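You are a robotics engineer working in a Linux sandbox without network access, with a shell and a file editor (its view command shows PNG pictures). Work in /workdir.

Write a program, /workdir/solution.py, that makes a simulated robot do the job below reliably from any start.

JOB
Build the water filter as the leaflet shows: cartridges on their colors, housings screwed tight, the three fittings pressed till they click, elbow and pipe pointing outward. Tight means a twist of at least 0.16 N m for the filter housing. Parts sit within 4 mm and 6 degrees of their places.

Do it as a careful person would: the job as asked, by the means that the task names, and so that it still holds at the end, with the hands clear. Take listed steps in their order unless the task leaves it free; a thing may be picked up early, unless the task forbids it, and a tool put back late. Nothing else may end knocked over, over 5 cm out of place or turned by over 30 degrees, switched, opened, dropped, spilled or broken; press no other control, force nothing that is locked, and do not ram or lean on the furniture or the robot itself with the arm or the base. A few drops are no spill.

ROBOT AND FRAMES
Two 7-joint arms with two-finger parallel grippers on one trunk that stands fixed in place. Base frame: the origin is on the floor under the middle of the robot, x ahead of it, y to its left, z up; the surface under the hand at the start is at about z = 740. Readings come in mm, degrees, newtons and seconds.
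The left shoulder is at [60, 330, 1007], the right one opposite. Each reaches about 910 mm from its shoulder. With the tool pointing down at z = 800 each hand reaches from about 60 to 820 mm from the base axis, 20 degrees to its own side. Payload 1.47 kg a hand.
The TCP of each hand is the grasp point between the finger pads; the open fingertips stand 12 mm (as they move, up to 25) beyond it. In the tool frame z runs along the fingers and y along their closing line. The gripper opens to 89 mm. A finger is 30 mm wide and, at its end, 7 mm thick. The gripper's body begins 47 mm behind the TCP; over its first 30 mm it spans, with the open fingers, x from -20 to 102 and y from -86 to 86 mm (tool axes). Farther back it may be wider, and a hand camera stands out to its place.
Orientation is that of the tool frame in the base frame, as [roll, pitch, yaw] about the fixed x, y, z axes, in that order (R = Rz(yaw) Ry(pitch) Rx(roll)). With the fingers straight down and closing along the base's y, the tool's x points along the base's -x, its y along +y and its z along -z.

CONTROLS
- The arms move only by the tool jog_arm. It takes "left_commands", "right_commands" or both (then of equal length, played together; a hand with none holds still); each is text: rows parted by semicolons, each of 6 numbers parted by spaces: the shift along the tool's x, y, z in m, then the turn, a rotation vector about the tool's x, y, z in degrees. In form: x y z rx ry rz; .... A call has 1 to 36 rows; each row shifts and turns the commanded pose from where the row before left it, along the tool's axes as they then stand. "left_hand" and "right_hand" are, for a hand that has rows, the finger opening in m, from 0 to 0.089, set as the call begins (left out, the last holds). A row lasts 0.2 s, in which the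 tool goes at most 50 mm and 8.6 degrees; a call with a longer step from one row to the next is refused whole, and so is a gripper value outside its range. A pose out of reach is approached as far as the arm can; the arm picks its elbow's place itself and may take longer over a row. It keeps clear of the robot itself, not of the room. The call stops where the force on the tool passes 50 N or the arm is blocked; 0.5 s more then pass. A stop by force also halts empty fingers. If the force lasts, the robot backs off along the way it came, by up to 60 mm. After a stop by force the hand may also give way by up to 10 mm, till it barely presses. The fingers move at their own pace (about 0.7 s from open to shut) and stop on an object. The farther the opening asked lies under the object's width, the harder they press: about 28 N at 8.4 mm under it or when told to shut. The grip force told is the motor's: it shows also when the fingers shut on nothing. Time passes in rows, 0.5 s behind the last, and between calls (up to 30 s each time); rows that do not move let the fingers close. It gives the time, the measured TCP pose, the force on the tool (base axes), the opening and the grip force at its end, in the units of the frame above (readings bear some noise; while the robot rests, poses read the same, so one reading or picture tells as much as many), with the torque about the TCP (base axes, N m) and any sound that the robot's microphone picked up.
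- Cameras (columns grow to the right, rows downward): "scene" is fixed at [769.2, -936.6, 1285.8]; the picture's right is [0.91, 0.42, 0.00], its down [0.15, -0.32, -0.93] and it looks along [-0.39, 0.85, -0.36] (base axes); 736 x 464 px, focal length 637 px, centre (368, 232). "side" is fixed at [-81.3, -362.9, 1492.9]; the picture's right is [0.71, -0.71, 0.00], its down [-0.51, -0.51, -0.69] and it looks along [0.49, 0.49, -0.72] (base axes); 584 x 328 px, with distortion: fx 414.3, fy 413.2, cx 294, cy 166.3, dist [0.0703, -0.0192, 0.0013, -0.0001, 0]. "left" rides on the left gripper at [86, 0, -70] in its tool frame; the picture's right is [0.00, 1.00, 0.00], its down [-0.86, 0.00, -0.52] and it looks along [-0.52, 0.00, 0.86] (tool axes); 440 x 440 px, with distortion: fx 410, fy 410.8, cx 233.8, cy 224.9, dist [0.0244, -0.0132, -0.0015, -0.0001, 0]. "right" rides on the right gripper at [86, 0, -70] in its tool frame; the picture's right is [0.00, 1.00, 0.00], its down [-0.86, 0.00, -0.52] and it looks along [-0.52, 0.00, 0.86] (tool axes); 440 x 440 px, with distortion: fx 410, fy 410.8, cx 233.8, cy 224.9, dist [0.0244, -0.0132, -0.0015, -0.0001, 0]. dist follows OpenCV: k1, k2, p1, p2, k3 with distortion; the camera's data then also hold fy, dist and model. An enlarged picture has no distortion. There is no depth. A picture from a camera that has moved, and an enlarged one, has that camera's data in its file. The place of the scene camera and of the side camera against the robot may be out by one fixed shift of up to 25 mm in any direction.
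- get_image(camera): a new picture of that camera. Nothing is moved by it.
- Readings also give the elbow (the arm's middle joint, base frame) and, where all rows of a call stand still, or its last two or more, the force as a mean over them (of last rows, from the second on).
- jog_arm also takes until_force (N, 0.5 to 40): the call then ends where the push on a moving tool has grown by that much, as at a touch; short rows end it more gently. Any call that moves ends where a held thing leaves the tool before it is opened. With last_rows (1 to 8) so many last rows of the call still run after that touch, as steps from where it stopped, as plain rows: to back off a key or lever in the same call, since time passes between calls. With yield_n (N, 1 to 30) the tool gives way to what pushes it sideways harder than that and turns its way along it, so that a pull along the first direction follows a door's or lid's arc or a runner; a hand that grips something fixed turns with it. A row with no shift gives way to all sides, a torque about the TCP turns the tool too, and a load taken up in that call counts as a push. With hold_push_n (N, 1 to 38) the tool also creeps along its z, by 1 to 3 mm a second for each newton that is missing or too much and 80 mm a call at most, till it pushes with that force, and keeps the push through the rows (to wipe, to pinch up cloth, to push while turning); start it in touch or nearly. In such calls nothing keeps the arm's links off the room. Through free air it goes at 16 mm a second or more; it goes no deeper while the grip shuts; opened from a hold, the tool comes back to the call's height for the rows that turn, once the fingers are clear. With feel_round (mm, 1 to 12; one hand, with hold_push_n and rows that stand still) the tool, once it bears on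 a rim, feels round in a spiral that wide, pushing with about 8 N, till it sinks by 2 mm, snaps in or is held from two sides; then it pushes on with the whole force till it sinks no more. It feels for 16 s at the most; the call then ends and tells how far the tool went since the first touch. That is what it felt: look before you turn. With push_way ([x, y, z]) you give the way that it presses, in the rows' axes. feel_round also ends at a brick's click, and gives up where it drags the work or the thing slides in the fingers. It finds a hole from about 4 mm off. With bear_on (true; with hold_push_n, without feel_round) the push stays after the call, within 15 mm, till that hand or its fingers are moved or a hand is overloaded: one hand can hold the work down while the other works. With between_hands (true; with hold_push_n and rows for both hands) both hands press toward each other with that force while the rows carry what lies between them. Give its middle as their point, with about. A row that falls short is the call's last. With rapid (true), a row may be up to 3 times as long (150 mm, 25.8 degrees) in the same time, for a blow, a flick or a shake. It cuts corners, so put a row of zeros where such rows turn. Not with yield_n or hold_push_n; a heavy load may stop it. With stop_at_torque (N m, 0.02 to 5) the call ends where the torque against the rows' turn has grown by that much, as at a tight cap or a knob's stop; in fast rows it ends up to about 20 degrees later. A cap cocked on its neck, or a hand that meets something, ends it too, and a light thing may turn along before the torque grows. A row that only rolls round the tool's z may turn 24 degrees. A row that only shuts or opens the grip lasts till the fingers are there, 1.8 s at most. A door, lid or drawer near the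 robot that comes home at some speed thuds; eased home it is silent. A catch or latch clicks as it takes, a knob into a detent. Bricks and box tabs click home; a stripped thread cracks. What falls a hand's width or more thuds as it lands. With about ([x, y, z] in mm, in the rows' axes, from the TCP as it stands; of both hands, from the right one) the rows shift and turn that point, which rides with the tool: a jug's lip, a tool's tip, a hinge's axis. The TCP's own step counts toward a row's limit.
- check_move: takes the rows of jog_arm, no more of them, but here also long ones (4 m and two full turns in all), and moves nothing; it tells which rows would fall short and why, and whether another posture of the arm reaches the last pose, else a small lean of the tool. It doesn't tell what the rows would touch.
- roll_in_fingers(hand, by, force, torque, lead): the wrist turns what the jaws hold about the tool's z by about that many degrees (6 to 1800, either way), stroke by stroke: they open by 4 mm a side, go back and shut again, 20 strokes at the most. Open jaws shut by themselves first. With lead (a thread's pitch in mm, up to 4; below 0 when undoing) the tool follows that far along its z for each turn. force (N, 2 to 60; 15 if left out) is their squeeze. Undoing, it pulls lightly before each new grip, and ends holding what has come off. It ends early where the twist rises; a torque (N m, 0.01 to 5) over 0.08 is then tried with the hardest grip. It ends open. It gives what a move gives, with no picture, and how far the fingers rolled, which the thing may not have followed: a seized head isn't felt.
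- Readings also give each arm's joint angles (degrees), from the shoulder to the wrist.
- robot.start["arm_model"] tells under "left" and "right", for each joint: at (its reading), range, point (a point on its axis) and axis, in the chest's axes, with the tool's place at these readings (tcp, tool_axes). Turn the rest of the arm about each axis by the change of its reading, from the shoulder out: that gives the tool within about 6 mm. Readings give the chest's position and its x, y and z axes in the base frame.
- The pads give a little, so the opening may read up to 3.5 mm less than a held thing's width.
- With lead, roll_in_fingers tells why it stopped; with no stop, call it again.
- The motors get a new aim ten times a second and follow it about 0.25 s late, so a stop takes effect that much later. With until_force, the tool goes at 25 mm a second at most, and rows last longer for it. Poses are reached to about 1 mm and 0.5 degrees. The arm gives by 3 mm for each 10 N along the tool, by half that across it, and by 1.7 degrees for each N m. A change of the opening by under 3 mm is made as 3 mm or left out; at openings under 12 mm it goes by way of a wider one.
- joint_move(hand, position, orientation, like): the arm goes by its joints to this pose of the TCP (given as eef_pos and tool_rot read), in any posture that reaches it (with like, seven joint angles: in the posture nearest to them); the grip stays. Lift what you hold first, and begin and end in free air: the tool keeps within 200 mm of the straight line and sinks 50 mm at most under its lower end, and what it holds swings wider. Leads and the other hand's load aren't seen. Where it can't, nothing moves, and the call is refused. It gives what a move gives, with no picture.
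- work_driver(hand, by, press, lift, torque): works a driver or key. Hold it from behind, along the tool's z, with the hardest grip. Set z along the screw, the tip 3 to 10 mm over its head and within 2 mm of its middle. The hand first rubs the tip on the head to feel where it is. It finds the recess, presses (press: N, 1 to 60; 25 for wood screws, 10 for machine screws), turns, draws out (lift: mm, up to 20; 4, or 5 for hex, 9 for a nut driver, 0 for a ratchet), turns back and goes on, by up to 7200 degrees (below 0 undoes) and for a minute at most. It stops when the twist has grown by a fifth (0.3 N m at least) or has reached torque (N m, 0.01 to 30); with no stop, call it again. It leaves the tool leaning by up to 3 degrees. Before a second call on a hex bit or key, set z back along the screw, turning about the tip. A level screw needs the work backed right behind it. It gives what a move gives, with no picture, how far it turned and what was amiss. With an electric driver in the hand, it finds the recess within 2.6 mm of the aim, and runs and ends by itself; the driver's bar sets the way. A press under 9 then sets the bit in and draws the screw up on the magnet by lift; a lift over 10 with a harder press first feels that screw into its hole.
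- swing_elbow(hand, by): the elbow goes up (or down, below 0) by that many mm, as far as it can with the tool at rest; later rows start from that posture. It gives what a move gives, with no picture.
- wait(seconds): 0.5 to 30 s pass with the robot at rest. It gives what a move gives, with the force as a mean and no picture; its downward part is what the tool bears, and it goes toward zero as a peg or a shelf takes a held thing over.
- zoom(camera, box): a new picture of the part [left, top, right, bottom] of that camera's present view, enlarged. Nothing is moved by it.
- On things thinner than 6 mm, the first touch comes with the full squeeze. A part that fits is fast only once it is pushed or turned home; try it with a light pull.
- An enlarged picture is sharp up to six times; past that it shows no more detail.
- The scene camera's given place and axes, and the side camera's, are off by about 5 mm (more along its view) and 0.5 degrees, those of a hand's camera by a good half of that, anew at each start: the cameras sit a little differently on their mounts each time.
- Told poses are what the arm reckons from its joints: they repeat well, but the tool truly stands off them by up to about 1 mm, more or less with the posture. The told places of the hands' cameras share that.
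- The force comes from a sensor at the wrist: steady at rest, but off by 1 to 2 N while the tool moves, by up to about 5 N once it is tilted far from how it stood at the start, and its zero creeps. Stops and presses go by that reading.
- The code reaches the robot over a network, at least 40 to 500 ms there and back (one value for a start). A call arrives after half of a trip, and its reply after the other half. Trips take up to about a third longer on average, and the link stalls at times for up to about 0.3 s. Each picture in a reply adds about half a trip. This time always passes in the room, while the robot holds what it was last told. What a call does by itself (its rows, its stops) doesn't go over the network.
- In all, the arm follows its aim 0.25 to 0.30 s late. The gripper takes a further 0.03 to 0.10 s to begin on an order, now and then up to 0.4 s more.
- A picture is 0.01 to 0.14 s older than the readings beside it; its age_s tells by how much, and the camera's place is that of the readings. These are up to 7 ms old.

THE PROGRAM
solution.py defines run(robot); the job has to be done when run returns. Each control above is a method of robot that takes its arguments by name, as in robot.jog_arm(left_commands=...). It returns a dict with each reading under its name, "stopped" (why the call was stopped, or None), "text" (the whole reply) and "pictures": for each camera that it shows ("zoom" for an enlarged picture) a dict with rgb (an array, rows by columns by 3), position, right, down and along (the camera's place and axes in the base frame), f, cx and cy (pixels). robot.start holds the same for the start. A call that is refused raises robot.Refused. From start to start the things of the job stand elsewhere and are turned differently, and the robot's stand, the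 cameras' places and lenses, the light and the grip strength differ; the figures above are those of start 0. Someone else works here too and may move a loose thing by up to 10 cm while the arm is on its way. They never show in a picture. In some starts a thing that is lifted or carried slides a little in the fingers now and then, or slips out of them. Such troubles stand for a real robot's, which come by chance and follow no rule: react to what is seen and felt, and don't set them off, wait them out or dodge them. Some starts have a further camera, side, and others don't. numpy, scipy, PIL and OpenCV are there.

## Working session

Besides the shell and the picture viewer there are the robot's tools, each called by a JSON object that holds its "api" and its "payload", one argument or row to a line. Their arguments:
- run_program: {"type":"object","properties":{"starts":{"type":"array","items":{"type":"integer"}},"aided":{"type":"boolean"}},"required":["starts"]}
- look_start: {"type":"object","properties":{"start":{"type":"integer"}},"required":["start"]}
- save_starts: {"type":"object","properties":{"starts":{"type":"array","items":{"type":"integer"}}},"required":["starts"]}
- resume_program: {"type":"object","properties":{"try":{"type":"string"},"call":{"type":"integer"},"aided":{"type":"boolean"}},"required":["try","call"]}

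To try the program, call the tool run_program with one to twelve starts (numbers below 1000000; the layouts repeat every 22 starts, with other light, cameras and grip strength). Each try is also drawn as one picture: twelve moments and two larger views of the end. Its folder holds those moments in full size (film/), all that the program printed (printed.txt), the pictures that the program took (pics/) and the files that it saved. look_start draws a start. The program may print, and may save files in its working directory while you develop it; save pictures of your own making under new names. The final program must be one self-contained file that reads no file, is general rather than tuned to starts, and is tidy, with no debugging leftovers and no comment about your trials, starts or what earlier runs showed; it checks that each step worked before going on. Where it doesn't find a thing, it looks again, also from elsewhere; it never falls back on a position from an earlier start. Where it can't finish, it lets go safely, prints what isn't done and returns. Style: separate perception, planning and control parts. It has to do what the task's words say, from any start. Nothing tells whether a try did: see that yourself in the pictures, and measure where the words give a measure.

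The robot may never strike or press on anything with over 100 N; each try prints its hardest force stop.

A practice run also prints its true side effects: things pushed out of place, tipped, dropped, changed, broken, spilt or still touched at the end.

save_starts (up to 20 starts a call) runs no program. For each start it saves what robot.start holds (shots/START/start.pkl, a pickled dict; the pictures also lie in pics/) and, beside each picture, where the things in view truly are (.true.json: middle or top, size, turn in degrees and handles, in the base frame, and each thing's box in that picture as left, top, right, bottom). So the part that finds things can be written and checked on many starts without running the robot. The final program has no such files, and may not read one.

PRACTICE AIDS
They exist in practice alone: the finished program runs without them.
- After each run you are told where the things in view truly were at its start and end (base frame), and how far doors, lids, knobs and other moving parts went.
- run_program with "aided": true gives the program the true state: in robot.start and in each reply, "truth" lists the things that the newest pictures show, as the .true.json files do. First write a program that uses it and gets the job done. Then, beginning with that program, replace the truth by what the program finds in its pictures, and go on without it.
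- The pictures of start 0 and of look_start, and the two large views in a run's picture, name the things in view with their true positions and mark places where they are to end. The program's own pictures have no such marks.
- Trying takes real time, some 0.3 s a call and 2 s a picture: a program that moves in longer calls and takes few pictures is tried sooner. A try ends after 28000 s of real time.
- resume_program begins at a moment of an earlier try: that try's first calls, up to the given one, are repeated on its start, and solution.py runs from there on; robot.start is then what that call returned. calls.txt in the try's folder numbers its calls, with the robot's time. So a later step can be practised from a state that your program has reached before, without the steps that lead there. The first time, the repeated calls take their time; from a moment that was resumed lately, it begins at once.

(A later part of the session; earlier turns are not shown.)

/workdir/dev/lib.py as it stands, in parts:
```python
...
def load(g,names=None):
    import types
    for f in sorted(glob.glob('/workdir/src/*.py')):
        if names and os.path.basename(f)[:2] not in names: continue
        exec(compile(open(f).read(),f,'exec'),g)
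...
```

View /workdir/runs/027_start220/film.png

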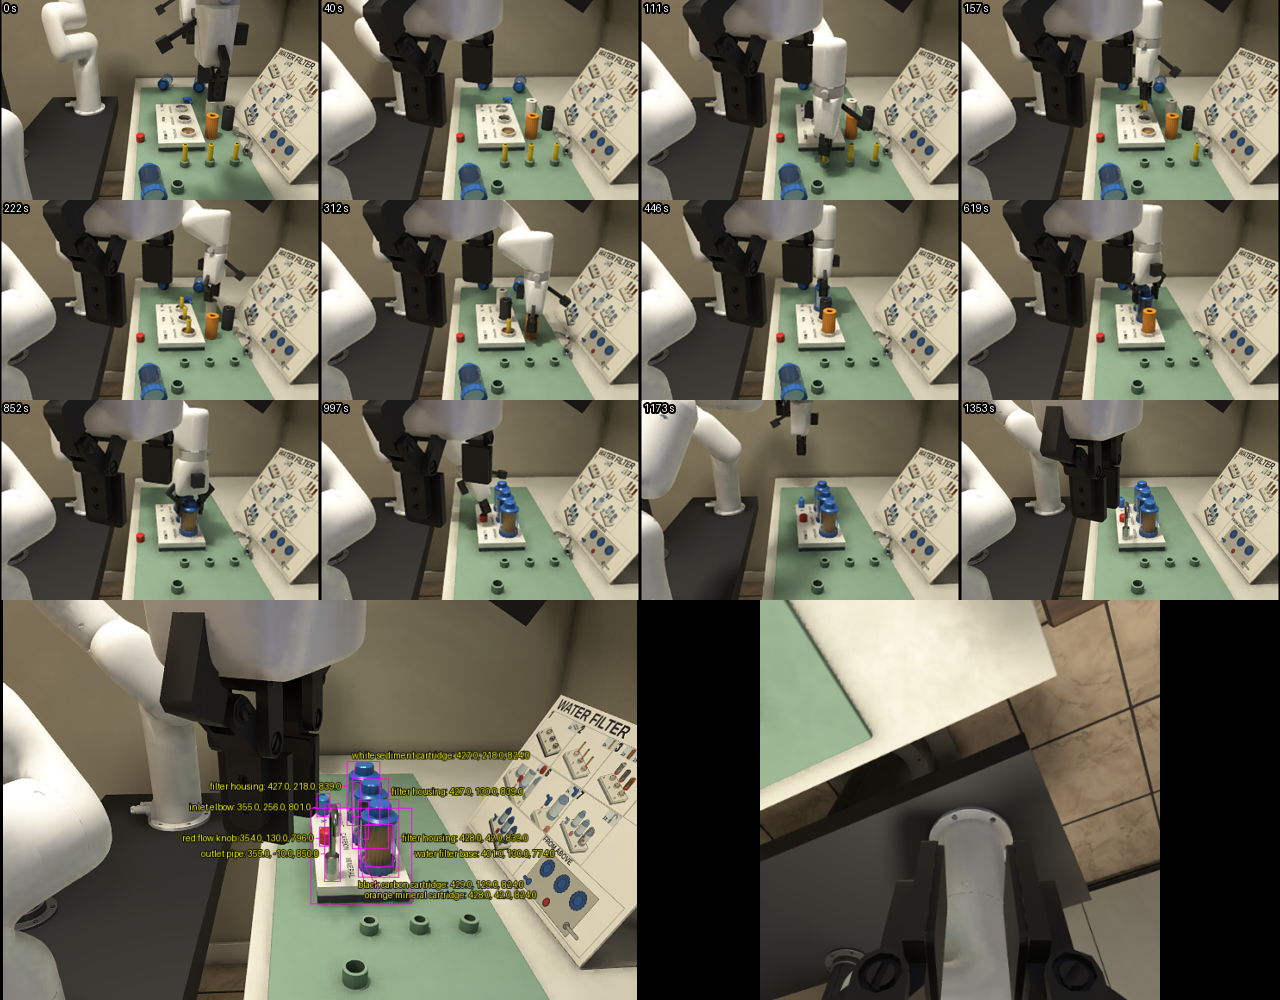

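{"api": "run_program", "payload": {
  "starts": [226,227,228,229,230,231]
}}

```text
start 226: the program ran to its end; ended at 1168 s after 608 calls; force stops 0; side effects: none; picture: runs/028_start226/film.png
truly, at the start (base frame, mm): water filter base middle [487.0, -54.0, 775.0], turned 24.0 degrees; riser tube middle [637.0, -209.0, 786.0], turned -91.0 degrees; white sediment cartridge middle [691.0, 101.0, 792.0], turned -19.0 degrees; riser tube middle [567.0, -208.0, 786.0], turned -91.0 degrees; black carbon cartridge middle [433.0, 349.0, 792.0], turned 173.0 degrees; riser tube middle [497.0, -206.0, 786.0], turned -91.0 degrees; orange mineral cartridge middle [563.0, 288.0, 792.0], turned -22.0 degrees; filter housing middle [685.0, 340.0, 780.0], turned 106.0 degrees; filter housing middle [569.0, 373.0, 780.0], turned 24.0 degrees; filter housing middle [583.0, -387.0, 780.0], turned 6.0 degrees; inlet elbow middle [624.0, 139.0, 762.0], turned 53.0 degrees; red flow knob middle [510.0, -357.0, 764.0], turned 51.0 degrees; outlet pipe middle [428.0, -369.0, 761.0], turned -178.0 degrees; green kit board middle [532.0, -2.0, 757.0], turned -91.0 degrees
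truly, at the end (base frame, mm): water filter base middle [486.0, -54.0, 774.0], turned 24.0 degrees; riser tube middle [556.0, 7.0, 802.0], turned -59.0 degrees; white sediment cartridge middle [395.0, -66.0, 824.0], turned -85.0 degrees; riser tube middle [475.0, -30.0, 802.0], turned -59.0 degrees; black carbon cartridge middle [476.0, -31.0, 824.0], turned 92.0 degrees; riser tube middle [395.0, -67.0, 802.0], turned -137.0 degrees; orange mineral cartridge middle [556.0, 6.0, 824.0], turned -68.0 degrees; filter housing middle [556.0, 6.0, 839.0], turned 17.0 degrees; filter housing middle [475.0, -30.0, 839.0], turned -8.0 degrees; filter housing middle [395.0, -66.0, 839.0], turned 52.0 degrees; inlet elbow middle [390.0, -148.0, 801.0], turned 24.0 degrees; red flow knob middle [506.0, -96.0, 796.0], turned 84.0 degrees; outlet pipe middle [633.0, -38.0, 850.0], turned 24.0 degrees
Setback: the housing isn't where it was.
Setback: the left arm fell short.
The water filter is built.

start 227: the program ran to its end; ended at 4883 s after 2014 calls; force stops 0; side effects: none; picture: runs/028_start227/film.png
truly, at the start (base frame, mm): water filter base middle [448.0, 59.0, 774.0], turned -90.0 degrees; riser tube middle [588.0, -146.0, 786.0], turned -90.0 degrees; white sediment cartridge middle [614.0, 442.0, 792.0], turned 28.0 degrees; riser tube middle [518.0, -146.0, 786.0], turned -90.0 degrees; black carbon cartridge middle [354.0, 244.0, 792.0], turned 46.0 degrees; riser tube middle [448.0, -146.0, 786.0], turned -90.0 degrees; orange mineral cartridge middle [582.0, 90.0, 792.0], turned 27.0 degrees; filter housing middle [613.0, 191.0, 780.0], turned 116.0 degrees; filter housing middle [312.0, 134.0, 780.0], turned 114.0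 degrees; filter housing middle [617.0, -16.0, 780.0], turned -90.0 degrees; inlet elbow middle [415.0, 391.0, 762.0], turned 40.0 degrees; red flow knob middle [591.0, -296.0, 764.0], turned 84.0 degrees; outlet pipe middle [337.0, -265.0, 761.0], turned 0.0 degrees; green kit board middle [478.0, 59.0, 757.0], turned -90.0 degrees
truly, at the end (base frame, mm): water filter base middle [449.0, 59.0, 774.0], turned -90.0 degrees; riser tube middle [475.0, -29.0, 802.0], turned -147.0 degrees; white sediment cartridge middle [474.0, 146.0, 824.0], turned 22.0 degrees; riser tube middle [475.0, 58.0, 802.0], turned -122.0 degrees; black carbon cartridge middle [475.0, 59.0, 824.0], turned -8.0 degrees; orange mineral cartridge middle [476.0, -29.0, 824.0], turned -5.0 degrees; filter housing middle [475.0, 147.0, 839.0], turned -50.0 degrees; filter housing middle [474.0, -29.0, 839.0], turned -113.0 degrees; filter housing middle [475.0, 59.0, 839.0], turned -146.0 degrees; inlet elbow middle [109.0, 137.0, 56.0], turned 13.0 degrees; red flow knob middle [402.0, 59.0, 796.0], turned -144.0 degrees; outlet pipe middle [336.0, -265.0, 761.0], turned 1.0 degrees
Setback: the black cartridge slipped out of the fingers.
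Setback: the elbow slipped out of the fingers.
Setback: the elbow can't be found.
Setback: the elbow can't be found.
Setback: the elbow can't be found.
Setback: the elbow can't be found.
Setback: the elbow can't be found.
Setback: the elbow can't be found.
Setback: the elbow can't be found.
Setback: the elbow can't be found.
Setback: the elbow can't be found.
Setback: the elbow can't be found.
Setback: the elbow can't be found.
Setback: the elbow can't be found.
Setback: the elbow can't be found.
Setback: the elbow can't be found.
Setback: the elbow can't be found.
Setback: the elbow can't be found.
Setback: the elbow can't be found.
Setback: the elbow can't be found.
Setback: the elbow can't be found.
Not done: elbow, pipe.

start 228: the program ran to its end; ended at 1062 s after 583 calls; force stops 0; side effects: none; picture: runs/028_start228/film.png
truly, at the start (base frame, mm): water filter base middle [587.0, 185.0, 774.0], turned -62.0 degrees; riser tube middle [643.0, -43.0, 786.0], turned -90.0 degrees; white sediment cartridge middle [388.0, 467.0, 792.0], turned 119.0 degrees; riser tube middle [573.0, -44.0, 786.0], turned -90.0 degrees; black carbon cartridge middle [372.0, 236.0, 792.0], turned 77.0 degrees; riser tube middle [503.0, -45.0, 786.0], turned -90.0 degrees; orange mineral cartridge middle [760.0, 469.0, 759.0], turned 87.0 degrees; filter housing middle [542.0, 462.0, 780.0], turned -153.0 degrees; filter housing middle [513.0, 553.0, 780.0], turned -165.0 degrees; filter housing middle [414.0, -35.0, 780.0], turned -157.0 degrees; inlet elbow middle [433.0, 538.0, 762.0], turned -89.0 degrees; red flow knob middle [347.0, 106.0, 752.0], turned 177.0 degrees; outlet pipe middle [379.0, -115.0, 755.0], turned 12.0 degrees;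 green kit board middle [531.0, 161.0, 757.0], turned -90.0 degrees
truly, at the end (base frame, mm): water filter base middle [588.0, 185.0, 774.0], turned -62.0 degrees; riser tube middle [611.0, 197.0, 802.0], turned -113.0 degrees; white sediment cartridge middle [571.0, 276.0, 824.0], turned 114.0 degrees; riser tube middle [570.0, 276.0, 802.0], turned -81.0 degrees; black carbon cartridge middle [610.0, 198.0, 824.0], turned 129.0 degrees; riser tube middle [652.0, 119.0, 802.0], turned -58.0 degrees; orange mineral cartridge middle [651.0, 118.0, 824.0], turned -105.0 degrees; filter housing middle [570.0, 275.0, 839.0], turned -10.0 degrees; filter housing middle [651.0, 119.0, 839.0], turned 158.0 degrees; filter housing middle [611.0, 197.0, 839.0], turned 139.0 degrees; inlet elbow middle [487.0, 276.0, 801.0], turned -62.0 degrees; red flow knob middle [546.0, 163.0, 796.0], turned -167.0 degrees; outlet pipe middle [611.0, 39.0, 850.0], turned -63.0 degrees
Setback: no hand gets at the pipe.
The water filter is built.

start 229: the program ran to its end; ended at 1203 s after 618 calls; force stops 0; side effects: none; picture: runs/028_start229/film.png
truly, at the start (base frame, mm): water filter base middle [550.0, -21.0, 774.0], turned -90.0 degrees; riser tube middle [689.0, -227.0, 786.0], turned -90.0 degrees; white sediment cartridge middle [418.0, 10.0, 792.0], turned -167.0 degrees; riser tube middle [619.0, -227.0, 786.0], turned -90.0 degrees; black carbon cartridge middle [667.0, -135.0, 792.0], turned 124.0 degrees; riser tube middle [549.0, -226.0, 786.0], turned -90.0 degrees; orange mineral cartridge middle [447.0, 302.0, 792.0], turned -65.0 degrees; filter housing middle [673.0, -13.0, 780.0], turned 164.0 degrees; filter housing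 middle [664.0, 118.0, 780.0], turned -32.0 degrees; filter housing middle [623.0, -360.0, 780.0], turned 169.0 degrees; inlet elbow middle [579.0, 392.0, 762.0], turned -33.0 degrees; red flow knob middle [399.0, -128.0, 757.0], turned 114.0 degrees; outlet pipe middle [697.0, -311.0, 761.0], turned -13.0 degrees; green kit board middle [580.0, -22.0, 757.0], turned -90.0 degrees
truly, at the end (base frame, mm): water filter base middle [550.0, -21.0, 774.0], turned -90.0 degrees; white sediment cartridge middle [575.0, 66.0, 824.0], turned -132.0 degrees; black carbon cartridge middle [576.0, -22.0, 824.0], turned 153.0 degrees; orange mineral cartridge middle [576.0, -110.0, 824.0], turned -172.0 degrees; filter housing middle [576.0, -21.0, 839.0], turned 128.0 degrees; filter housing middle [576.0, 67.0, 839.0], turned 70.0 degrees; filter housing middle [576.0, -109.0, 839.0], turned -141.0 degrees; inlet elbow middle [503.0, 105.0, 801.0], turned -91.0 degrees; red flow knob middle [503.0, -21.0, 796.0], turned -131.0 degrees; outlet pipe middle [502.0, -161.0, 850.0], turned -92.0 degrees
The water filter is built.

start 230: the program ran to its end; ended at 1157 s after 605 calls; force stops 0; side effects: none; picture: runs/028_start230/film.png
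truly, at the start (base frame, mm): water filter base middle [443.0, 64.0, 774.0], turned 82.0 degrees; riser tube middle [588.0, -161.0, 786.0], turned -91.0 degrees; white sediment cartridge middle [613.0, 445.0, 792.0], turned -82.0 degrees; riser tube middle [518.0, -160.0, 786.0], turned -91.0 degrees; black carbon cartridge middle [623.0, 68.0, 792.0], turned -152.0 degrees; riser tube middle [448.0, -159.0, 786.0], turned -91.0 degrees; orange mineral cartridge middle [576.0, 291.0, 792.0], turned -145.0 degrees; filter housing middle [442.0, 259.0, 780.0], turned -90.0 degrees; filter housing middle [589.0, 178.0, 780.0], turned 139.0 degrees; filter housing middle [593.0, -333.0, 780.0], turned -22.0 degrees; inlet elbow middle [356.0, 267.0, 762.0], turned -73.0 degrees; red flow knob middle [508.0, -360.0, 764.0], turned 154.0 degrees; outlet pipe middle [313.0, -150.0, 753.0], turned 85.0 degrees; green kit board middle [480.0, 45.0, 757.0], turned -91.0 degrees; water filter leaflet middle [784.0, -16.0, 873.0], turned -84.0 degrees
truly, at the end (base frame, mm): water filter base middle [443.0, 64.0, 774.0], turned 82.0 degrees; riser tube middle [429.0, 155.0, 802.0], turned -42.0 degrees; white sediment cartridge middle [405.0, -20.0, 824.0], turned 166.0 degrees; riser tube middle [417.0, 67.0, 802.0], turned -136.0 degrees; black carbon cartridge middle [416.0, 67.0, 824.0], turned -132.0 degrees; riser tube middle [404.0, -19.0, 802.0], turned -107.0 degrees; orange mineral cartridge middle [430.0, 154.0, 824.0], turned -166.0 degrees; filter housing middle [417.0, 68.0, 839.0], turned 78.0 degrees; filter housing middle [405.0, -20.0, 839.0], turned 121.0 degrees; filter housing middle [429.0, 155.0, 839.0], turned 75.0 degrees; inlet elbow middle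 [472.0, -68.0, 801.0], turned 82.0 degrees; red flow knob middle [489.0, 57.0, 796.0], turned -156.0 degrees; outlet pipe middle [508.0, 197.0, 850.0], turned 83.0 degrees
Setback: the orange cartridge slipped out of the fingers.
Setback: the housing isn't where it was.
The water filter is built.

start 231: the program ran to its end; ended at 1251 s after 636 calls; force stops 0; side effects: none; picture: runs/028_start231/film.png
truly, at the start (base frame, mm): water filter base middle [500.0, -22.0, 774.0], turned -91.0 degrees; riser tube middle [636.0, -230.0, 786.0], turned -91.0 degrees; white sediment cartridge middle [625.0, 378.0, 792.0], turned -82.0 degrees; riser tube middle [566.0, -229.0, 786.0], turned -91.0 degrees; black carbon cartridge middle [374.0, 20.0, 792.0], turned -93.0 degrees; riser tube middle [496.0, -227.0, 786.0], turned -91.0 degrees; orange mineral cartridge middle [619.0, 97.0, 792.0], turned -138.0 degrees; filter housing middle [663.0, 185.0, 780.0], turned -135.0 degrees; filter housing middle [467.0, 251.0, 780.0], turned -138.0 degrees; filter housing middle [621.0, -88.0, 780.0], turned -34.0 degrees; inlet elbow middle [402.0, 333.0, 762.0], turned 70.0 degrees; red flow knob middle [662.0, -187.0, 764.0], turned -120.0 degrees; outlet pipe middle [646.0, -366.0, 761.0], turned -158.0 degrees; green kit board middle [530.0, -23.0, 757.0], turned -91.0 degrees
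truly, at the end (base frame, mm): water filter base middle [500.0, -22.0, 774.0], turned -91.0 degrees; riser tube middle [525.0, -110.0, 802.0], turned -92.0 degrees; white sediment cartridge middle [528.0, 64.0, 824.0], turned -129.0 degrees; riser tube middle [526.0, -22.0, 802.0], turned -51.0 degrees; black carbon cartridge middle [526.0, -22.0, 824.0], turned -56.0 degrees; riser tube middle [528.0, 66.0, 802.0], turned -22.0 degrees; orange mineral cartridge middle [524.0, -110.0, 824.0], turned -146.0 degrees; filter housing middle [526.0, -22.0, 839.0], turned 111.0 degrees; filter housing middle [524.0, -110.0, 839.0], turned 127.0 degrees; filter housing middle [527.0, 66.0, 839.0], turned 106.0 degrees; inlet elbow middle [455.0, 106.0, 801.0], turned -91.0 degrees; red flow knob middle [453.0, -21.0, 796.0], turned -46.0 degrees; outlet pipe middle [450.0, -161.0, 850.0], turned -91.0 degrees
Setback: the white cartridge slipped out of the fingers.
Setback: the housing slipped out of the fingers.
The water filter is built.
```

```bash
cd /workdir && ls runs/028_start227/film && ls runs/028_start227/pics | wc -l && awk '{print}' runs/028_start227/calls.txt | sed -n 480,600p | awk '{printf "%s:%s:%s  ", $1,$2,$4}'; echo; ls runs/028_start227/pics | sed -n 1,10p
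```

```text
00_0s.png
01_102s.png
02_218s.png
03_425s.png
04_819s.png
05_1132s.png
06_1592s.png
07_2248s.png
08_3098s.png
09_3628s.png
10_4241s.png
11_4883s.png
1044
480:1002.6:joint_move  481:1005.3:joint_move  482:1006.4:jog_arm  483:1010.4:joint_move  484:1011.6:wait  485:1011.8:get_image  486:1014.0:jog_arm  487:1015.2:wait  488:1018.7:jog_arm  489:1020.4:jog_arm  490:1021.9:jog_arm  491:1025.0:joint_move  492:1026.2:wait  493:1028.5:joint_move  494:1030.0:jog_arm  495:1031.2:wait  496:1031.5:get_image  497:1033.2:joint_move  498:1034.4:wait  499:1034.7:get_image  500:1063.9:joint_move  501:1066.7:joint_move  502:1068.2:jog_arm  503:1069.5:wait  504:1069.7:get_image  505:1072.2:joint_move  506:1073.4:wait  507:1073.6:get_image  508:1076.1:joint_move  509:1077.3:wait  510:1077.5:get_image  511:1080.4:joint_move  512:1081.6:wait  513:1081.8:get_image  514:1084.0:joint_move  515:1085.7:joint_move  516:1086.9:wait  517:1087.1:get_image  518:1090.0:joint_move  519:1091.2:wait  520:1091.4:get_image  521:1094.0:joint_move  522:1095.2:wait  523:1095.4:get_image  524:1098.2:joint_move  525:1099.4:wait  526:1099.6:get_image  527:1132.0:joint_move  528:1134.9:joint_move  529:1136.1:wait  530:1136.3:get_image  531:1138.8:joint_move  532:1140.0:wait  533:1140.2:get_image  534:1142.0:joint_move  535:1143.2:wait  536:1143.4:get_image  537:1146.2:joint_move  538:1147.5:wait  539:1147.7:get_image  540:1150.4:joint_move  541:1153.0:joint_move  542:1154.3:wait  543:1154.5:get_image  544:1157.1:joint_move  545:1158.8:joint_move  546:1160.0:wait  547:1160.2:get_image  548:1162.3:joint_move  549:1163.5:wait  550:1163.7:get_image  551:1166.0:joint_move  552:1167.2:wait  553:1167.5:get_image  554:1199.8:joint_move  555:1202.4:joint_move  556:1203.6:wait  557:1203.8:get_image  558:1206.5:joint_move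  559:1207.7:wait  560:1207.9:get_image  561:1209.8:joint_move  562:1211.0:wait  563:1211.2:get_image  564:1214.2:joint_move  565:1215.4:wait  566:1215.6:get_image  567:1217.4:joint_move  568:1219.0:joint_move  569:1220.2:wait  570:1220.4:get_image  571:1223.4:joint_move  572:1224.6:wait  573:1224.8:get_image  574:1227.3:joint_move  575:1228.5:wait  576:1228.8:get_image  577:1231.5:joint_move  578:1232.7:wait  579:1232.9:get_image  580:1265.3:joint_move  581:1268.1:joint_move  582:1269.3:wait  583:1269.5:get_image  584:1272.0:joint_move  585:1273.2:wait  586:1273.5:get_image  587:1275.1:joint_move  588:1276.3:wait  589:1276.6:get_image  590:1279.5:joint_move  591:1280.7:wait  592:1280.9:get_image  593:1283.1:joint_move  594:1284.8:joint_move  595:1286.0:wait  596:1286.2:get_image  597:1289.0:joint_move  598:1290.2:wait  599:1290.5:get_image  600:1292.4:joint_move  
000_left.json
000_left.png
000_right.json
000_right.png
000_scene.json
000_scene.png
000_side.json
000_side.png
005_right.json
005_right.png
```

View /workdir/runs/028_start227/film.png

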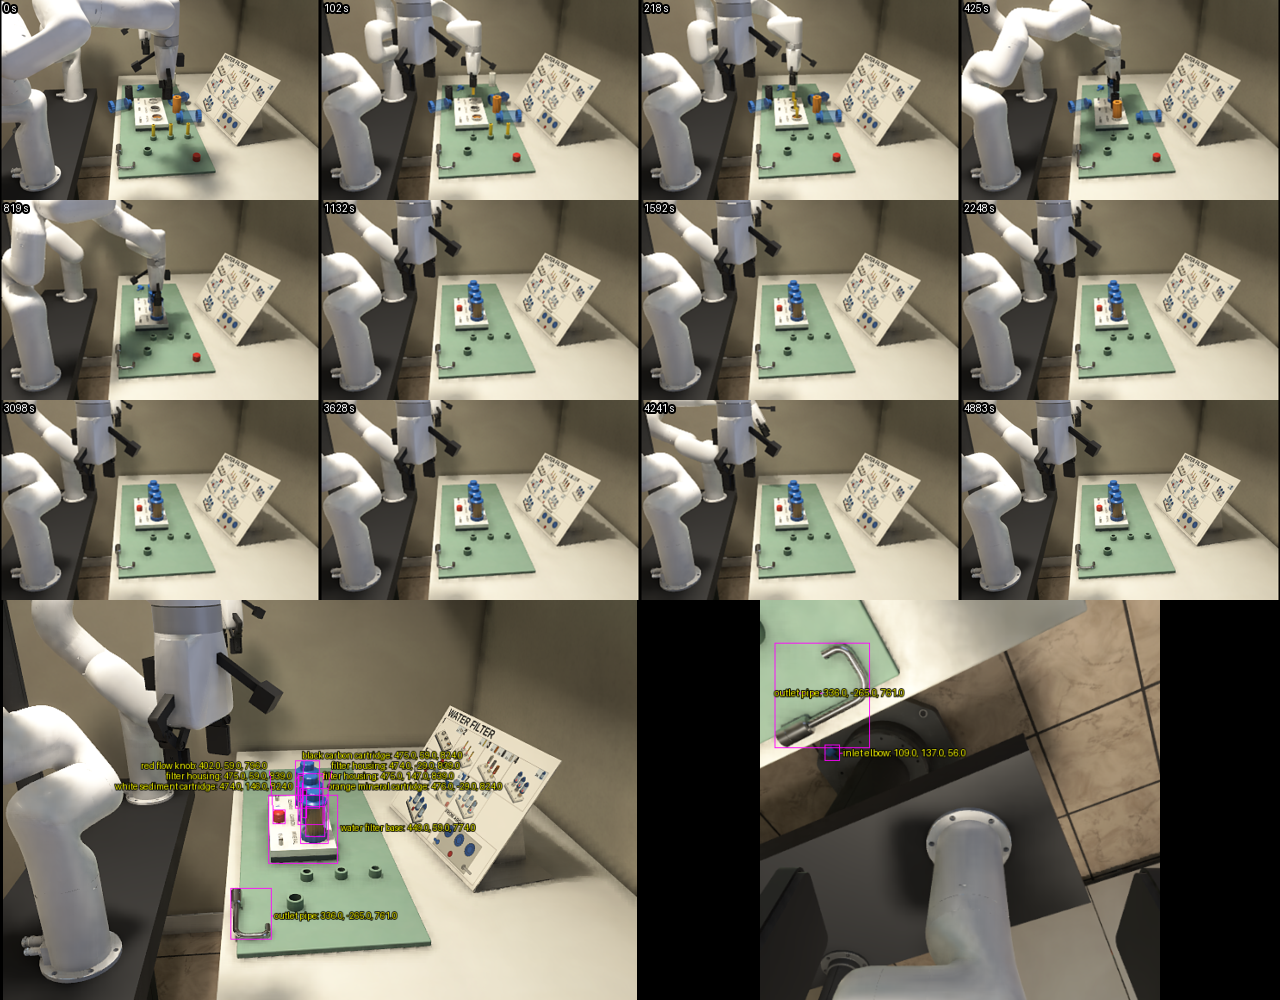

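```bash
cd /workdir && ls runs/028_start227/pics | grep -E "^(47|48|49|50)[0-9]_.*png" | tr '\n' ' '; cat runs/028_start227/pics/486_left.json 2>/dev/null| head -30; cat dev/resume.py dev/x_last.py dev/x_arg.py
```

```text
473_right.png 478_right.png 490_right.png 498_right.png def restore(robot,run,n):
    "the job as it stood at the picture nearest to call n of that run"
    job=STATE['job']=Job(robot); S=_pickle.load(open(f'/workdir/runs/{run}/shots.pkl','rb')); d=min(S,key=lambda d:abs(d['n']-n)); w=job.world
    for t,(name,pose,m) in zip((w.board,w.holder,w.leaflet,w.base,*w.parts),d['world']): t.pose,t.mounted=pose,m
    for arm in job.rig.arms:
        e=[e for e in S if e['hand']==arm.hand][-1]; arm.camera.correction,arm.camera.grey=e['correction'],e['grey']
        if e['correction'][:3,3].any()==0:
            vs=[View(dict(rgb=cv2.imdecode(e['rgb'],1),f=e['focal'],cx=e['centre'][0]+.5,cy=e['centre'][1]+.5),arm.camera,e['tool'],e['opening']) for e in S if e['hand']==arm.hand and e['n']<27]
            calibrate(arm.camera,vs)
    vs=[View(dict(rgb=cv2.imdecode(e['rgb'],1),f=e['focal'],cx=e['centre'][0]+.5,cy=e['centre'][1]+.5),job.rig.arms[e['hand']=='right'].camera,e['tool'],e['opening']) for e in S[:8]]
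    w.table_edge=find_table_edge(w.board.pose,vs)
    return job
def run(robot):
    job=restore(robot,RUN,CALL); job.steps=leaflet_steps(('white','black','orange'))
    job.planner.active=next((a for a in job.rig.arms if np.abs(a.joints-a.parking).max()>.15),None)
    for p in job.world.parts: p.fast=p.mounted and (p.kind is HOUSING or p.kind.name in PINS)
    for k in LOST: job.world.parts[k].handled=job.world.parts[k].doubted=True; job.world.parts[k].fast=False
    job.prepare=lambda:True
    try: job.build()
    except Exception: print(_tb.format_exc()[-1200:])
    finally:
        _pickle.dump(SHOTS,open('shots.pkl','wb')); print(' '.join(STATE['sum']))
RUN,CALL,LOST='025_start112',472,[7]
```

```bash
cd /workdir && sed -n 286,376p src/50_planning.py; grep -h "slipped" runs/02[0-5]*/log.txt | wc -l; ls runs/025_start112
```

```text
def waypoints(chain, joints):
    """Postures above and behind this one, and plain ones with the fingers down, by which to leave it."""
    tool = chain.forward(joints)[0][0]
    inward = unit((chain.shoulder - tool[:3, 3]) * (1, 1, 0))
    ways = [-50 * tool[:3, 2], 60 * (Z - tool[:3, 2]), 35 * Z, 70 * Z, 120 * Z, 190 * Z, 70 * Z - 50 * inward,
            150 * Z - 100 * inward, 70 * Z + 50 * inward, 150 * Z + 100 * inward, 260 * Z + 130 * inward]
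    found, reached = chain.follow(np.tile(joints, (len(ways), 1)), np.array([shift(way) @ tool for way in ways]), 12)
    plain = np.tile(np.radians([0, -15, 0, 115, 0, 80, 0]), (2, 1))
    plain[:, 0] = np.arctan2(-inward[1], -inward[0]) * chain.axes[0, 2]
    plain[:, 6] = joints[6]
    plain[1, 1:6] = (plain[1, 1:6] + found[-1, 1:6]) / 2
    plain[1, 0] = (plain[1, 0] + found[-1, 0]) / 2
    return np.vstack([found[reached], plain])


# =============================================================================
# Planning: moving a part
# =============================================================================

LIFT = 45.0             # a part is raised this far before it travels
HOVER = 52.0            # and comes to a halt this far over what it goes into
POISE = 28.0            # from this far over that, its seat in the fingers is looked at
MOST_DROP = 9.0         # it is let go of this far over the board at most, if the fingers reach below it
ANY_HEADING = tuple(range(-165, 181, 15))
SHOVE = 50.0            # a hemmed-in part is pushed this far
FAIR_COST = 7.0         # a move that costs less needs no second thought


@dataclass(eq=False)
class Target:
    """Where a part is to be set down."""
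    pose: np.ndarray
    entry: float = 0.0          # how deep it goes into or over something on the base
    slack: float = 6.0          # how far short of the pose it may come to rest
    touch: float = 6.0          # the force, in N, that tells that it has come to rest
    headings: tuple = ()        # the turns about the vertical to choose from, if the heading is free


@dataclass(eq=False)
class Reach:
    """A posture in which an arm holds a part, that stands in this pose, with this grasp."""
    arm: "Arm"
    grasp: Grasp
    pose: np.ndarray
    joints: np.ndarray
    cost: float

    @property
    def tool(self):
        return self.pose @ self.grasp.pose

    def posture(self, tool):
        """The joint angles for a tool pose nearby."""
        return self.arm.chain.follow(self.joints, tool[None])[0][0]


@dataclass(eq=False)
class Move:
    pick: Reach
    place: Reach
    target: Target

    @property
    def cost(self):
        travel = np.abs(self.pick.joints - self.place.joints).max()
        travel += np.abs(self.pick.joints - self.pick.arm.joints).max()
        return self.pick.grasp.cost + self.pick.cost + self.place.cost + 0.12 * travel


class Planner:
    """Finds which arm can take a part how, and put it where."""

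    def __init__(self, world, arms):
        self.world, self.arms = world, arms
        self.active = None          # the arm that is over the table; the other one is parked
        self.failed = []            # (arm, tool pose) that went wrong and isn't tried again

    def room(self, arm, but=(), parked=True):
        other = next(other for other in self.arms if other is not arm)
        return Room(self.world, but, other.chain.solids(other.parking if parked else other.joints))

    def lookout(self, point, reach, slant, azimuths):
        """The handiest arm and posture in which a camera looks at the point, or None."""
        sights = [np.sin(np.radians(slant)) * level(azimuth) + np.cos(np.radians(slant)) * Z for azimuth in azimuths]
        tools = np.array([camera_tool(point + reach * sight, -sight, level(roll))
                          for sight in sights for roll in range(0, 360, 30)])
        gaps = Room(self.world).clearance(apply(tools, np.vstack(hand_points(round(FULL_OPENING)))))
        tools, found = tools[gaps > 30], []
        for arm in self.arms if len(tools) else ():
            joints, costs = solve_postures(arm.chain, self.room(arm), tools, ())
8
calls.txt
film
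film.png
log.txt
pics
printed.txt
shots.pkl
solution.py
```

```bash
cd /workdir && python3 - <<'E'
import glob,json,re
fs=sorted(glob.glob('runs/028_start227/pics/*.json'),key=lambda f:int(re.findall(r'/(\d+)_',f)[-1]))
for f in fs:
    n=int(re.findall(r'/(\d+)_',f)[-1])
    if 440<n<620:
        d=json.load(open(f)); print(f.split('/')[-1],d.get('position'),d.get('along'),d.get('time_s'))
E
grep -n "get_image" runs/028_start227/calls.txt | awk '$1+0>440 && $1+0<520' | tr '\n' ' '
```

```text
473_right.json [560.8, -14.6, 1010.8] [-0.5178, -0.088, -0.851] None
478_right.json [696.7, -233.8, 890.5] [-0.6232, -0.3574, -0.6956] None
490_right.json [299.8, 85.7, 905.9] [0.7005, -0.1831, -0.6897] None
498_right.json [298.7, 85.1, 906.0] [0.7014, -0.1829, -0.6889] None
512_right.json [283.6, 98.0, 919.3] [0.6978, -0.2233, -0.6806] None
516_right.json [444.3, 48.0, 987.8] [-0.1876, 0.0511, -0.9809] None
530_right.json [440.3, 45.0, 982.2] [-0.1836, 0.052, -0.9816] None
536_left.json [446.2, 353.9, 935.5] [-0.1541, 0.185, -0.9706] None
548_left.json [389.3, 173.7, 1213.5] [-0.001, 0.0041, -1.0] None
551_left.json [389.1, 367.0, 1165.1] [0.0024, -0.4687, -0.8834] None
557_right.json [341.6, -29.6, 1229.3] [-0.0024, 0.0021, -1.0] None
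560_right.json [620.5, -29.8, 1229.2] [-0.0024, 0.0027, -1.0] None
563_right.json [621.8, -258.2, 1229.2] [-0.0019, -0.0011, -1.0] None
566_right.json [340.9, -258.9, 1229.0] [0.0011, 0.0011, -1.0] None
570_left.json [341.0, 429.7, 1231.4] [-0.0003, -0.0025, -1.0] None
573_left.json [620.9, 429.3, 1231.1] [-0.004, 0.0032, -1.0] None
576_left.json [620.9, 199.9, 1232.0] [0.0008, 0.0023, -1.0] None
579_left.json [341.4, 199.3, 1231.5] [-0.0035, 0.0019, -1.0] None
584_right.json [281.7, 40.9, 1169.6] [-0.0019, 0.0013, -1.0] None
587_right.json [560.3, 40.9, 1169.3] [-0.0015, 0.0, -1.0] None
590_right.json [559.7, -189.3, 1170.1] [0.0034, 0.0027, -1.0] None
593_right.json [281.0, -189.5, 1169.4] [0.0007, -0.0026, -1.0] None
597_left.json [281.5, 499.1, 1170.8] [-0.001, 0.0012, -1.0] None
601_left.json [561.6, 498.8, 1171.0] [-0.0016, 0.0034, -1.0] None
604_left.json [561.5, 269.5, 1171.0] [-0.0018, -0.0003, -1.0] None
607_left.json [281.2, 268.7, 1171.7] [0.0001, 0.0008, -1.0] None
612_right.json [391.8, -99.6, 1189.2] [-0.0043, 0.0037, -1.0] None
615_right.json [670.4, -99.4, 1189.2] [-0.0028, 0.0003, -1.0] None
618_right.json [670.5, -329.0, 1188.7] [0.0001, 0.0026, -1.0] None
448:448 934.5 s get_image 461:461 971.0 s get_image 465:465 978.6 s get_image 479:479 998.2 s get_image 485:485 1011.8 s get_image 496:496 1031.5 s get_image 499:499 1034.7 s get_image 504:504 1069.7 s get_image 507:507 1073.6 s get_image 510:510 1077.5 s get_image 513:513 1081.8 s get_image 517:517 1087.1 s get_image 
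```

```bash
cd /workdir && for f in runs/0*/log.txt; do if grep -q "slipped" $f; then echo "== $f"; grep -B4 "SETBACK.*slipped" $f | cut -c1-210; fi; done | head -120
```

```text
== runs/015_start6/log.txt
[311|596]    . jog_ {} [695.6 343.1 838.3] F [-0.5 -0.3  0.3] M [0.03, -0.05, 0.03] o 71.2 {}
[313|601]    . jog_ {'until_force': 5} [695.8 342.8 787.4] F [-0.6 -0.4  0. ] M [0.04, -0.08, 0.04] o 71.2 {}
[314|603]    . jog_ {'left_hand': 0.0} [695.8 343.  787.6] F [-0.7 -0.2  0.2] M [0.03, -0.1, 0.03] o 57.6 {}
[315|604]    . jog_ {} [695.6 342.9 832.2] F [-0.6  0.  -0.1] M [-0.01, -0.07, 0.04] o 24.4 {'stopped': 'stopped in row 4 (left hand): the held thing left the tool; the commanded pose is now the measured one'}
[316|605] SETBACK the housing slipped out of the fingers
== runs/016_start68/log.txt
[169|301]    . jog_ {} [627.8 115.  825.6] F [ 0.1 -0.3 -0.5] M [-0.01, 0.01, 0.0] o 70.9 {}
[171|306]    . jog_ {'until_force': 5} [623.2  84.2 786.5] F [ 0.1 -0.1 -0.3] M [-0.01, 0.02, 0.0] o 70.9 {}
[172|307]    . jog_ {'left_hand': 0.0} [623.1  84.2 786.3] F [-0.1  0.  -0.2] M [0.01, 0.01, 0.01] o 58.0 {}
[173|309]    . jog_ {} [625.1  85.  837.8] F [-0.2  0.2  6.4] M [-0.06, 0.02, 0.0] o 0.0 {'stopped': 'stopped in row 4 (left hand): the held thing left the tool; the commanded pose is now the measured one'}
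[174|311] SETBACK the housing slipped out of the fingers
== runs/016_start73/log.txt
[419|1058]   track base 0.69 [449.2  58.  774.5] d[ 0.9 -0.8  0. ] r[ 0.   0.  -0.1] true[448.0, 59.0, 774.0] tilt0 yaw-90.0
[419|1058] _LOWER 
[420|1060]    . jog_ {} [390.3 189.  862.9] F [ 0.   0.4 -0.6] M [-0.08, 0.02, 0.0] o 46.7 {}
[422|1064]    . jog_ {'until_force': 6} [389.3 189.  834.2] F [0.2 0.5 0. ] M [-0.04, 0.03, -0.03] o 13.3 {'stopped': 'stopped in row 8 (left hand): the held thing left the tool; the commanded pose is now the m
[423|1066] SETBACK the elbow slipped out of the fingers
== runs/016_start75/log.txt
[516|1092]    . jog_ {'right_hand': 0.0} [ 674.1 -313.6  780.6] F [-0.4  0.2  1.4] M [-0.12, -0.01, -0.01] o 10.1 {}
[517|1093]    . jog_ {} [ 673.7 -313.8  825.3] F [ 0.1 -0.1  0.4] M [-0.13, 0.02, 0.01] o 10.1 {}
[517|1093] PLACE right tilt38 w10 h72 play7.0 c0.0 at[ 485.4 -126.5  857.4] z[0.53, -0.31, -0.79] q[ 31   5   6 137 -63  40 -63]
[518|1095]    . join {} [ 624.8 -314.5  896.7] F [-0.1  0.1  0.7] M [-0.11, -0.01, -0.02] o 0.0 {'stopped': 'stopped (right hand): the held thing left the tool; the commanded pose is now the measured one'}
[519|1096] SETBACK the pipe slipped out of the fingers
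== runs/018_start79/log.txt
[111|220]    . jog_ {} [794.1 324.6 815. ] F [-0.4  0.3 -0.4] M [-0.05, -0.03, -0.03] o 39.5 {}
[111|220] PLACE left tilt52 w40 h49 play7.0 c0.4 at[ 662.3 -103.9  833.3] z[-0.21, -0.76, -0.62] q[  19   65    8   52   50   67 -106]
[112|222]    REFUSED joint_move was refused: it found no way there; nothing moved
[113|224]    . join {} [742.  223.4 931.9] F [-0.5  0.8 -0.9] M [-0.12, -0.09, 0.01] o 0.0 {'stopped': 'stopped (left hand): the held thing left the tool; the commanded pose is now the measured one'}
[114|226] SETBACK the white cartridge slipped out of the fingers
--
[215|415]    . jog_ {'right_hand': 0.0} [ 558.6 -366.7  786.1] F [ 0.1  0.2 -0.2] M [-0.05, 0.04, 0.03] o 58.0 {}
[216|417]    . jog_ {} [ 558.6 -366.5  830.8] F [ 0.1  0.2 -1. ] M [-0.01, 0.02, 0.0] o 58.0 {}
[216|417] PLACE right tilt52 w57 h64 play7.0 c0.8 at[ 660.4 -117.8  854.1] z[-0.2, 0.76, -0.62] q[   1   48    3   75   50   77 -122]
[218|419]    . join {} [ 558.9 -366.7  866.2] F [-0.1  0.3 -0.3] M [-0.02, 0.0, 0.0] o 0.0 {'stopped': 'stopped (right hand): the held thing left the tool; the commanded pose is now the measured one'}
[219|420] SETBACK the housing slipped out of the fingers
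== runs/018_start81/log.txt
[203|343]    . jog_ {'left_hand': 0.0} [600.8 202.9 786.9] F [-0.4  0.1 -0.2] M [0.01, -0.01, -0.01] o 58.1 {}
[204|344]    . jog_ {} [600.7 203.2 831.7] F [-0.5  0.2 -1.2] M [0.01, -0.03, -0.02] o 58.1 {}
[204|344] PLACE left tilt60 w57 h63 play7.0 c0.4 at[687.8  15.1 852.9] z[-0.13, -0.86, -0.5] q[   7   56    7   68   60   70 -117]
[205|346]    . join {} [610.  153.1 850.2] F [-0.9  1.8 -1.2] M [-0.15, -0.05, 0.02] o 0.0 {'stopped': 'stopped (left hand): the held thing left the tool; the commanded pose is now the measured one'}
[206|347] SETBACK the housing slipped out of the fingers
== runs/020_start84/log.txt
[418|969]    . jog_ {'left_hand': 0.0} [ 427.3 -239.4  787.7] F [-0.6 -0.1  0. ] M [0.02, -0.1, -0.04] o 27.6 {}
[419|970]    . jog_ {} [ 427.1 -239.2  832.4] F [-0.2 -0.1 -0.4] M [0.0, -0.06, -0.04] o 27.6 {}
[419|970] PLACE left tilt15 w28 h36 play7.0 c0.0 at[557.  131.3 821.1] z[0.21, 0.15, -0.97] q[  27   20   -2  119  -22   35 -102]
[421|974]    . join {} [551.1 -47.6 889.1] F [3.4 4.1 2.4] M [-0.47, 0.37, -0.1] o 0.0 {'stopped': 'stopped (left hand): the held thing left the tool; the commanded pose is now the measured one'}
[422|975] SETBACK the knob slipped out of the fingers
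== runs/020_start85/log.txt
[183|378]    . jog_ {} [340.2 295.6 825.7] F [1.3 0.  1. ] M [0.09, 0.13, -0.1] o 70.3 {}
[185|384]    . jog_ {'until_force': 5} [334.1 264.6 785.9] F [ 1.3 -0.3  1.2] M [0.15, 0.13, -0.12] o 70.3 {}
[186|386]    . jog_ {'left_hand': 0.0} [334.2 264.8 786.1] F [1.5 0.  1.3] M [0.11, 0.14, -0.12] o 58.0 {}
[187|388]    . jog_ {} [337.1 266.5 837.7] F [ 0.2 -0.7 12.6] M [0.03, 0.16, -0.11] o 0.0 {'stopped': 'stopped in row 4 (left hand): the held thing left the tool; the commanded pose is now the measured one'}
[188|390] SETBACK the housing slipped out of the fingers
== runs/023_start103/log.txt
[635|1367]   held elbow 0.74 [521.5 255.7 794.5] in tool d[ 0.1  0.1 -1.1] r[-0.1 -0.6  0.2] true[521.0, 257.0, 795.0] tilt1 yaw14.0
[635|1367] _LOWER 
[636|1369]    . jog_ {} [521.7 256.7 808. ] F [ 0.5  0.4 -0.3] M [-0.06, 0.12, -0.03] o 46.4 {}
[638|1372]    . jog_ {'until_force': 6.0} [523.8 258.8 796.4] F [-0.4  1.9  3.8] M [-0.11, 0.16, -0.05] o 0.0 {'stopped': 'stopped in row 5 (left hand): the held thing left the tool; the commanded pose is now t
[639|1374] SETBACK the elbow slipped out of the fingers
== runs/023_start98/log.txt
[1207|2437] SETBACK the riser doesn't go down to its place
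[1207|2437] PUT_ASIDE 
[1207|2437] PLACE left tilt28 w14 h65 play7.0 c0.0 at[572.5 -59.1 816.8] z[0.45, 0.11, -0.88] q[ 47  35  -6  99 -36  35 -96]
[1211|2446]    . jog_ {'until_force': 4} [572.3 -58.5 844.9] F [-0.6  0.2 -0.6] M [-0.01, -0.14, -0.05] o 0.0 {'stopped': 'stopped in row 6 (left hand): the held thing left the tool; the commanded pose is now t
[1212|2447] SETBACK the riser slipped out of the fingers
--
[1335|2685]    . jog_ {} [566.7 -76.2 825. ] F [-1.2 -0.5 -0.4] M [0.07, -0.18, -0.06] o 28.5 {}
[1337|2690]    . jog_ {'until_force': 5} [589.5 -54.1 785.3] F [-1.   0.  -0.7] M [0.03, -0.17, -0.06] o 28.5 {}
[1338|2692]    . jog_ {'left_hand': 0.0} [589.4 -54.3 785.5] F [-1.1  0.  -0.4] M [0.03, -0.16, -0.05] o 14.1 {}
[1339|2693]    . jog_ {} [589.6 -54.  830.3] F [-1.   0.1 -0.9] M [0.03, -0.18, -0.08] o 0.0 {'stopped': 'stopped in row 4 (left hand): the held thing left the tool; the commanded pose is now the measured one'}
[1340|2695] SETBACK the riser slipped out of the fingers
== runs/025_start103/log.txt
[158|314]    . jog_ {'left_hand': 0.0} [710.2 397.5 809.3] F [-0.2 -0.1  0.2] M [0.02, 0.04, 0.0] o 39.6 {}
[159|316]    . jog_ {} [709.3 397.5 854.5] F [ 0.2 -0.4 -1.1] M [0.07, 0.03, 0.0] o 39.6 {}
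[159|316] PLACE left tilt0 w40 h58 play7.0 c0.4 at[601.7  22.7 841.9] z[-0.0, -0.0, -1.0] q[30 37  0 86  0 57 51]
[160|318]    . join {} [665.6 394.6 923. ] F [ 0.  -0.3  0.2] M [0.06, -0.01, 0.01] o 0.0 {'stopped': 'stopped (left hand): the held thing left the tool; the commanded pose is now the measured one'}
[161|319] SETBACK the black cartridge slipped out of the fingers
== runs/025_start112/log.txt
[446|936]    . jog_ {'left_hand': 0.0} [297.  221.  777.4] F [0.1 0.  0. ] M [0.0, 0.02, 0.0] o 34.5 {}
[447|938]    . jog_ {} [296.8 220.7 822.3] F [ 0.2  0.  -0.1] M [0.0, 0.03, -0.01] o 34.5 {}
[447|938] PLACE left tilt90 w34 h17 play7.0 c0.0 at[526.7 250.7 789.8] z[-0.01, -0.0, -1.0] q[ 10  17   0 127   1  36  39]
[448|940]    . join {} [495.9 240.7 845.3] F [ 0.9  0.9 -0.6] M [-0.07, 0.1, 0.0] o 0.0 {'stopped': 'stopped (left hand): the held thing left the tool; the commanded pose is now the measured one'}
[449|941] SETBACK the elbow slipped out of the fingers
--
[464|969]    . jog_ {'left_hand': 0.0} [454.5 240.7 780.1] F [-0.3 -0.8  0.2] M [0.06, -0.03, 0.02] o 46.7 {}
[465|971]    . jog_ {} [454.5 241.2 825.1] F [-0.1 -0.6  0. ] M [0.04, -0.02, 0.0] o 46.7 {}
[465|971] PLACE left tilt38 w47 h35 play7.0 c0.1 at[401.6 103.  820. ] z[0.52, 0.33, -0.79] q[ 41   5   7 144 -62  44 -49]
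[467|975]    . join {} [375.9  88.5 923.3] F [-0.1  0.6  0.2] M [-0.08, 0.01, -0.05] o 0.0 {'stopped': 'stopped (left hand): the held thing left the tool; the commanded pose is now the measured one'}
[468|976] SETBACK the elbow slipped out of the fingers
```

```bash
cd /workdir && cat > dev/x_probe.py <<'E'
def run(robot):
    s=robot.start
    print({k:v for k,v in s.items() if k.startswith('left') or k in('stopped','heard','time_s')})
    print([t for t in s.get('truth') or [] if 'elbow' in t['name']])
E
cp dev/x_probe.py solution.py
```

```text
(no output)
```

{"api": "resume_program", "payload": {
  "try": "028_start227",
  "call": 490,
  "aided": true
}}

```text
start 227: the program ran to its end; ended at 1022 s after 0 calls; force stops 0; side effects: wj fl inlet is still touched; picture: runs/029_start227/film.png
truly, at the start (base frame, mm): water filter base middle [448.0, 59.0, 774.0], turned -90.0 degrees; riser tube middle [588.0, -146.0, 786.0], turned -90.0 degrees; white sediment cartridge middle [614.0, 442.0, 792.0], turned 28.0 degrees; riser tube middle [518.0, -146.0, 786.0], turned -90.0 degrees; black carbon cartridge middle [354.0, 244.0, 792.0], turned 46.0 degrees; riser tube middle [448.0, -146.0, 786.0], turned -90.0 degrees; orange mineral cartridge middle [582.0, 90.0, 792.0], turned 27.0 degrees; filter housing middle [613.0, 191.0, 780.0], turned 116.0 degrees; filter housing middle [312.0, 134.0, 780.0], turned 114.0 degrees; filter housing middle [617.0, -16.0, 780.0], turned -90.0 degrees; inlet elbow middle [415.0, 391.0, 762.0], turned 40.0 degrees; red flow knob middle [591.0, -296.0, 764.0], turned 84.0 degrees; outlet pipe middle [337.0, -265.0, 761.0], turned 0.0 degrees; green kit board middle [478.0, 59.0, 757.0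], turned -90.0 degrees
truly, at the end (base frame, mm): water filter base middle [449.0, 59.0, 774.0], turned -90.0 degrees; riser tube middle [475.0, -29.0, 802.0], turned -147.0 degrees; white sediment cartridge middle [474.0, 146.0, 824.0], turned 22.0 degrees; riser tube middle [475.0, 58.0, 802.0], turned -122.0 degrees; black carbon cartridge middle [475.0, 59.0, 824.0], turned -8.0 degrees; orange mineral cartridge middle [476.0, -29.0, 824.0], turned -5.0 degrees; filter housing middle [475.0, 147.0, 839.0], turned -50.0 degrees; filter housing middle [474.0, -29.0, 839.0], turned -113.0 degrees; filter housing middle [475.0, 59.0, 839.0], turned -146.0 degrees; inlet elbow middle [414.0, 391.0, 806.0], turned 39.0 degrees; red flow knob middle [402.0, 59.0, 796.0], turned -144.0 degrees; outlet pipe middle [336.0, -265.0, 761.0], turned 1.0 degrees; green kit board middle [478.0, 59.0, 757.0], turned -90.0 degrees
{'stopped': None, 'time_s': 1021.9, 'left_eef_pos': [425.7, 377.3, 827.4], 'left_tool_rot': [179.6, -45.1, 130.0], 'left_contact_force': [0.2, -0.1, 0.1], 'left_torque': [0.0, -0.02, 0.02], 'left_opening': 46.8, 'left_gripper_force': 28.0, 'left_joint angles': [10.8, 19.8, -1.3, 120.6, -27.9, 78.1, 154.8], 'left_elbow': [205.8, 303.1, 1265.0], "left joints allow a turn about the tool's z of": [340.0, -20.0]}
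[{'name': 'inlet elbow', 'centre': [414.0, 391.0, 806.0], 'size': [47.0, 24.0, 34.0], 'yaw': 39.0, 'tilt': 90, 'foot_top_z': [790.0, 823.0]}]
```

{"api": "resume_program", "payload": {
  "try": "028_start227",
  "call": 491,
  "aided": true
}}

```text
start 227: the program ran to its end; ended at 1025 s after 0 calls; force stops 0; side effects: wj fl inlet is still touched; wj fl inlet does not stay where it was left; picture: runs/030_start227/film.png
truly, at the start (base frame, mm): water filter base middle [448.0, 59.0, 774.0], turned -90.0 degrees; riser tube middle [588.0, -146.0, 786.0], turned -90.0 degrees; white sediment cartridge middle [614.0, 442.0, 792.0], turned 28.0 degrees; riser tube middle [518.0, -146.0, 786.0], turned -90.0 degrees; black carbon cartridge middle [354.0, 244.0, 792.0], turned 46.0 degrees; riser tube middle [448.0, -146.0, 786.0], turned -90.0 degrees; orange mineral cartridge middle [582.0, 90.0, 792.0], turned 27.0 degrees; filter housing middle [613.0, 191.0, 780.0], turned 116.0 degrees; filter housing middle [312.0, 134.0, 780.0], turned 114.0 degrees; filter housing middle [617.0, -16.0, 780.0], turned -90.0 degrees; inlet elbow middle [415.0, 391.0, 762.0], turned 40.0 degrees; red flow knob middle [591.0, -296.0, 764.0], turned 84.0 degrees; outlet pipe middle [337.0, -265.0, 761.0], turned 0.0 degrees; green kit board middle [478.0, 59.0, 757.0], turned -90.0 degrees
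truly, at the end (base frame, mm): water filter base middle [449.0, 59.0, 774.0], turned -90.0 degrees; white sediment cartridge middle [474.0, 146.0, 824.0], turned 22.0 degrees; black carbon cartridge middle [475.0, 59.0, 824.0], turned -8.0 degrees; orange mineral cartridge middle [476.0, -29.0, 824.0], turned -5.0 degrees; filter housing middle [475.0, 147.0, 839.0], turned -50.0 degrees; filter housing middle [474.0, -29.0, 839.0], turned -113.0 degrees; filter housing middle [475.0, 59.0, 839.0], turned -146.0 degrees; inlet elbow middle [390.0, 168.0, 937.0], turned 14.0 degrees; red flow knob middle [402.0, 59.0, 796.0], turned -144.0 degrees; outlet pipe middle [336.0, -265.0, 761.0], turned 1.0 degrees; green kit board middle [478.0, 59.0, 757.0], turned -90.0 degrees
{'stopped': None, 'time_s': 1025.0, 'left_eef_pos': [388.8, 189.2, 954.8], 'left_tool_rot': [-179.9, 45.2, 93.1], 'left_contact_force': [-0.1, 0.3, -1.1], 'left_torque': [-0.13, -0.03, 0.02], 'left_opening': 46.8, 'left_gripper_force': 27.9, 'left_joint angles': [11.5, -23.9, -11.7, 150.7, 48.3, 60.2, 65.9], 'left_elbow': [-8.2, 355.1, 1296.0]}
[{'name': 'inlet elbow', 'centre': [390.0, 168.0, 937.0], 'size': [47.0, 24.0, 34.0], 'yaw': 14.0, 'tilt': 0, 'foot_top_z': [920.0, 954.0]}]
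```

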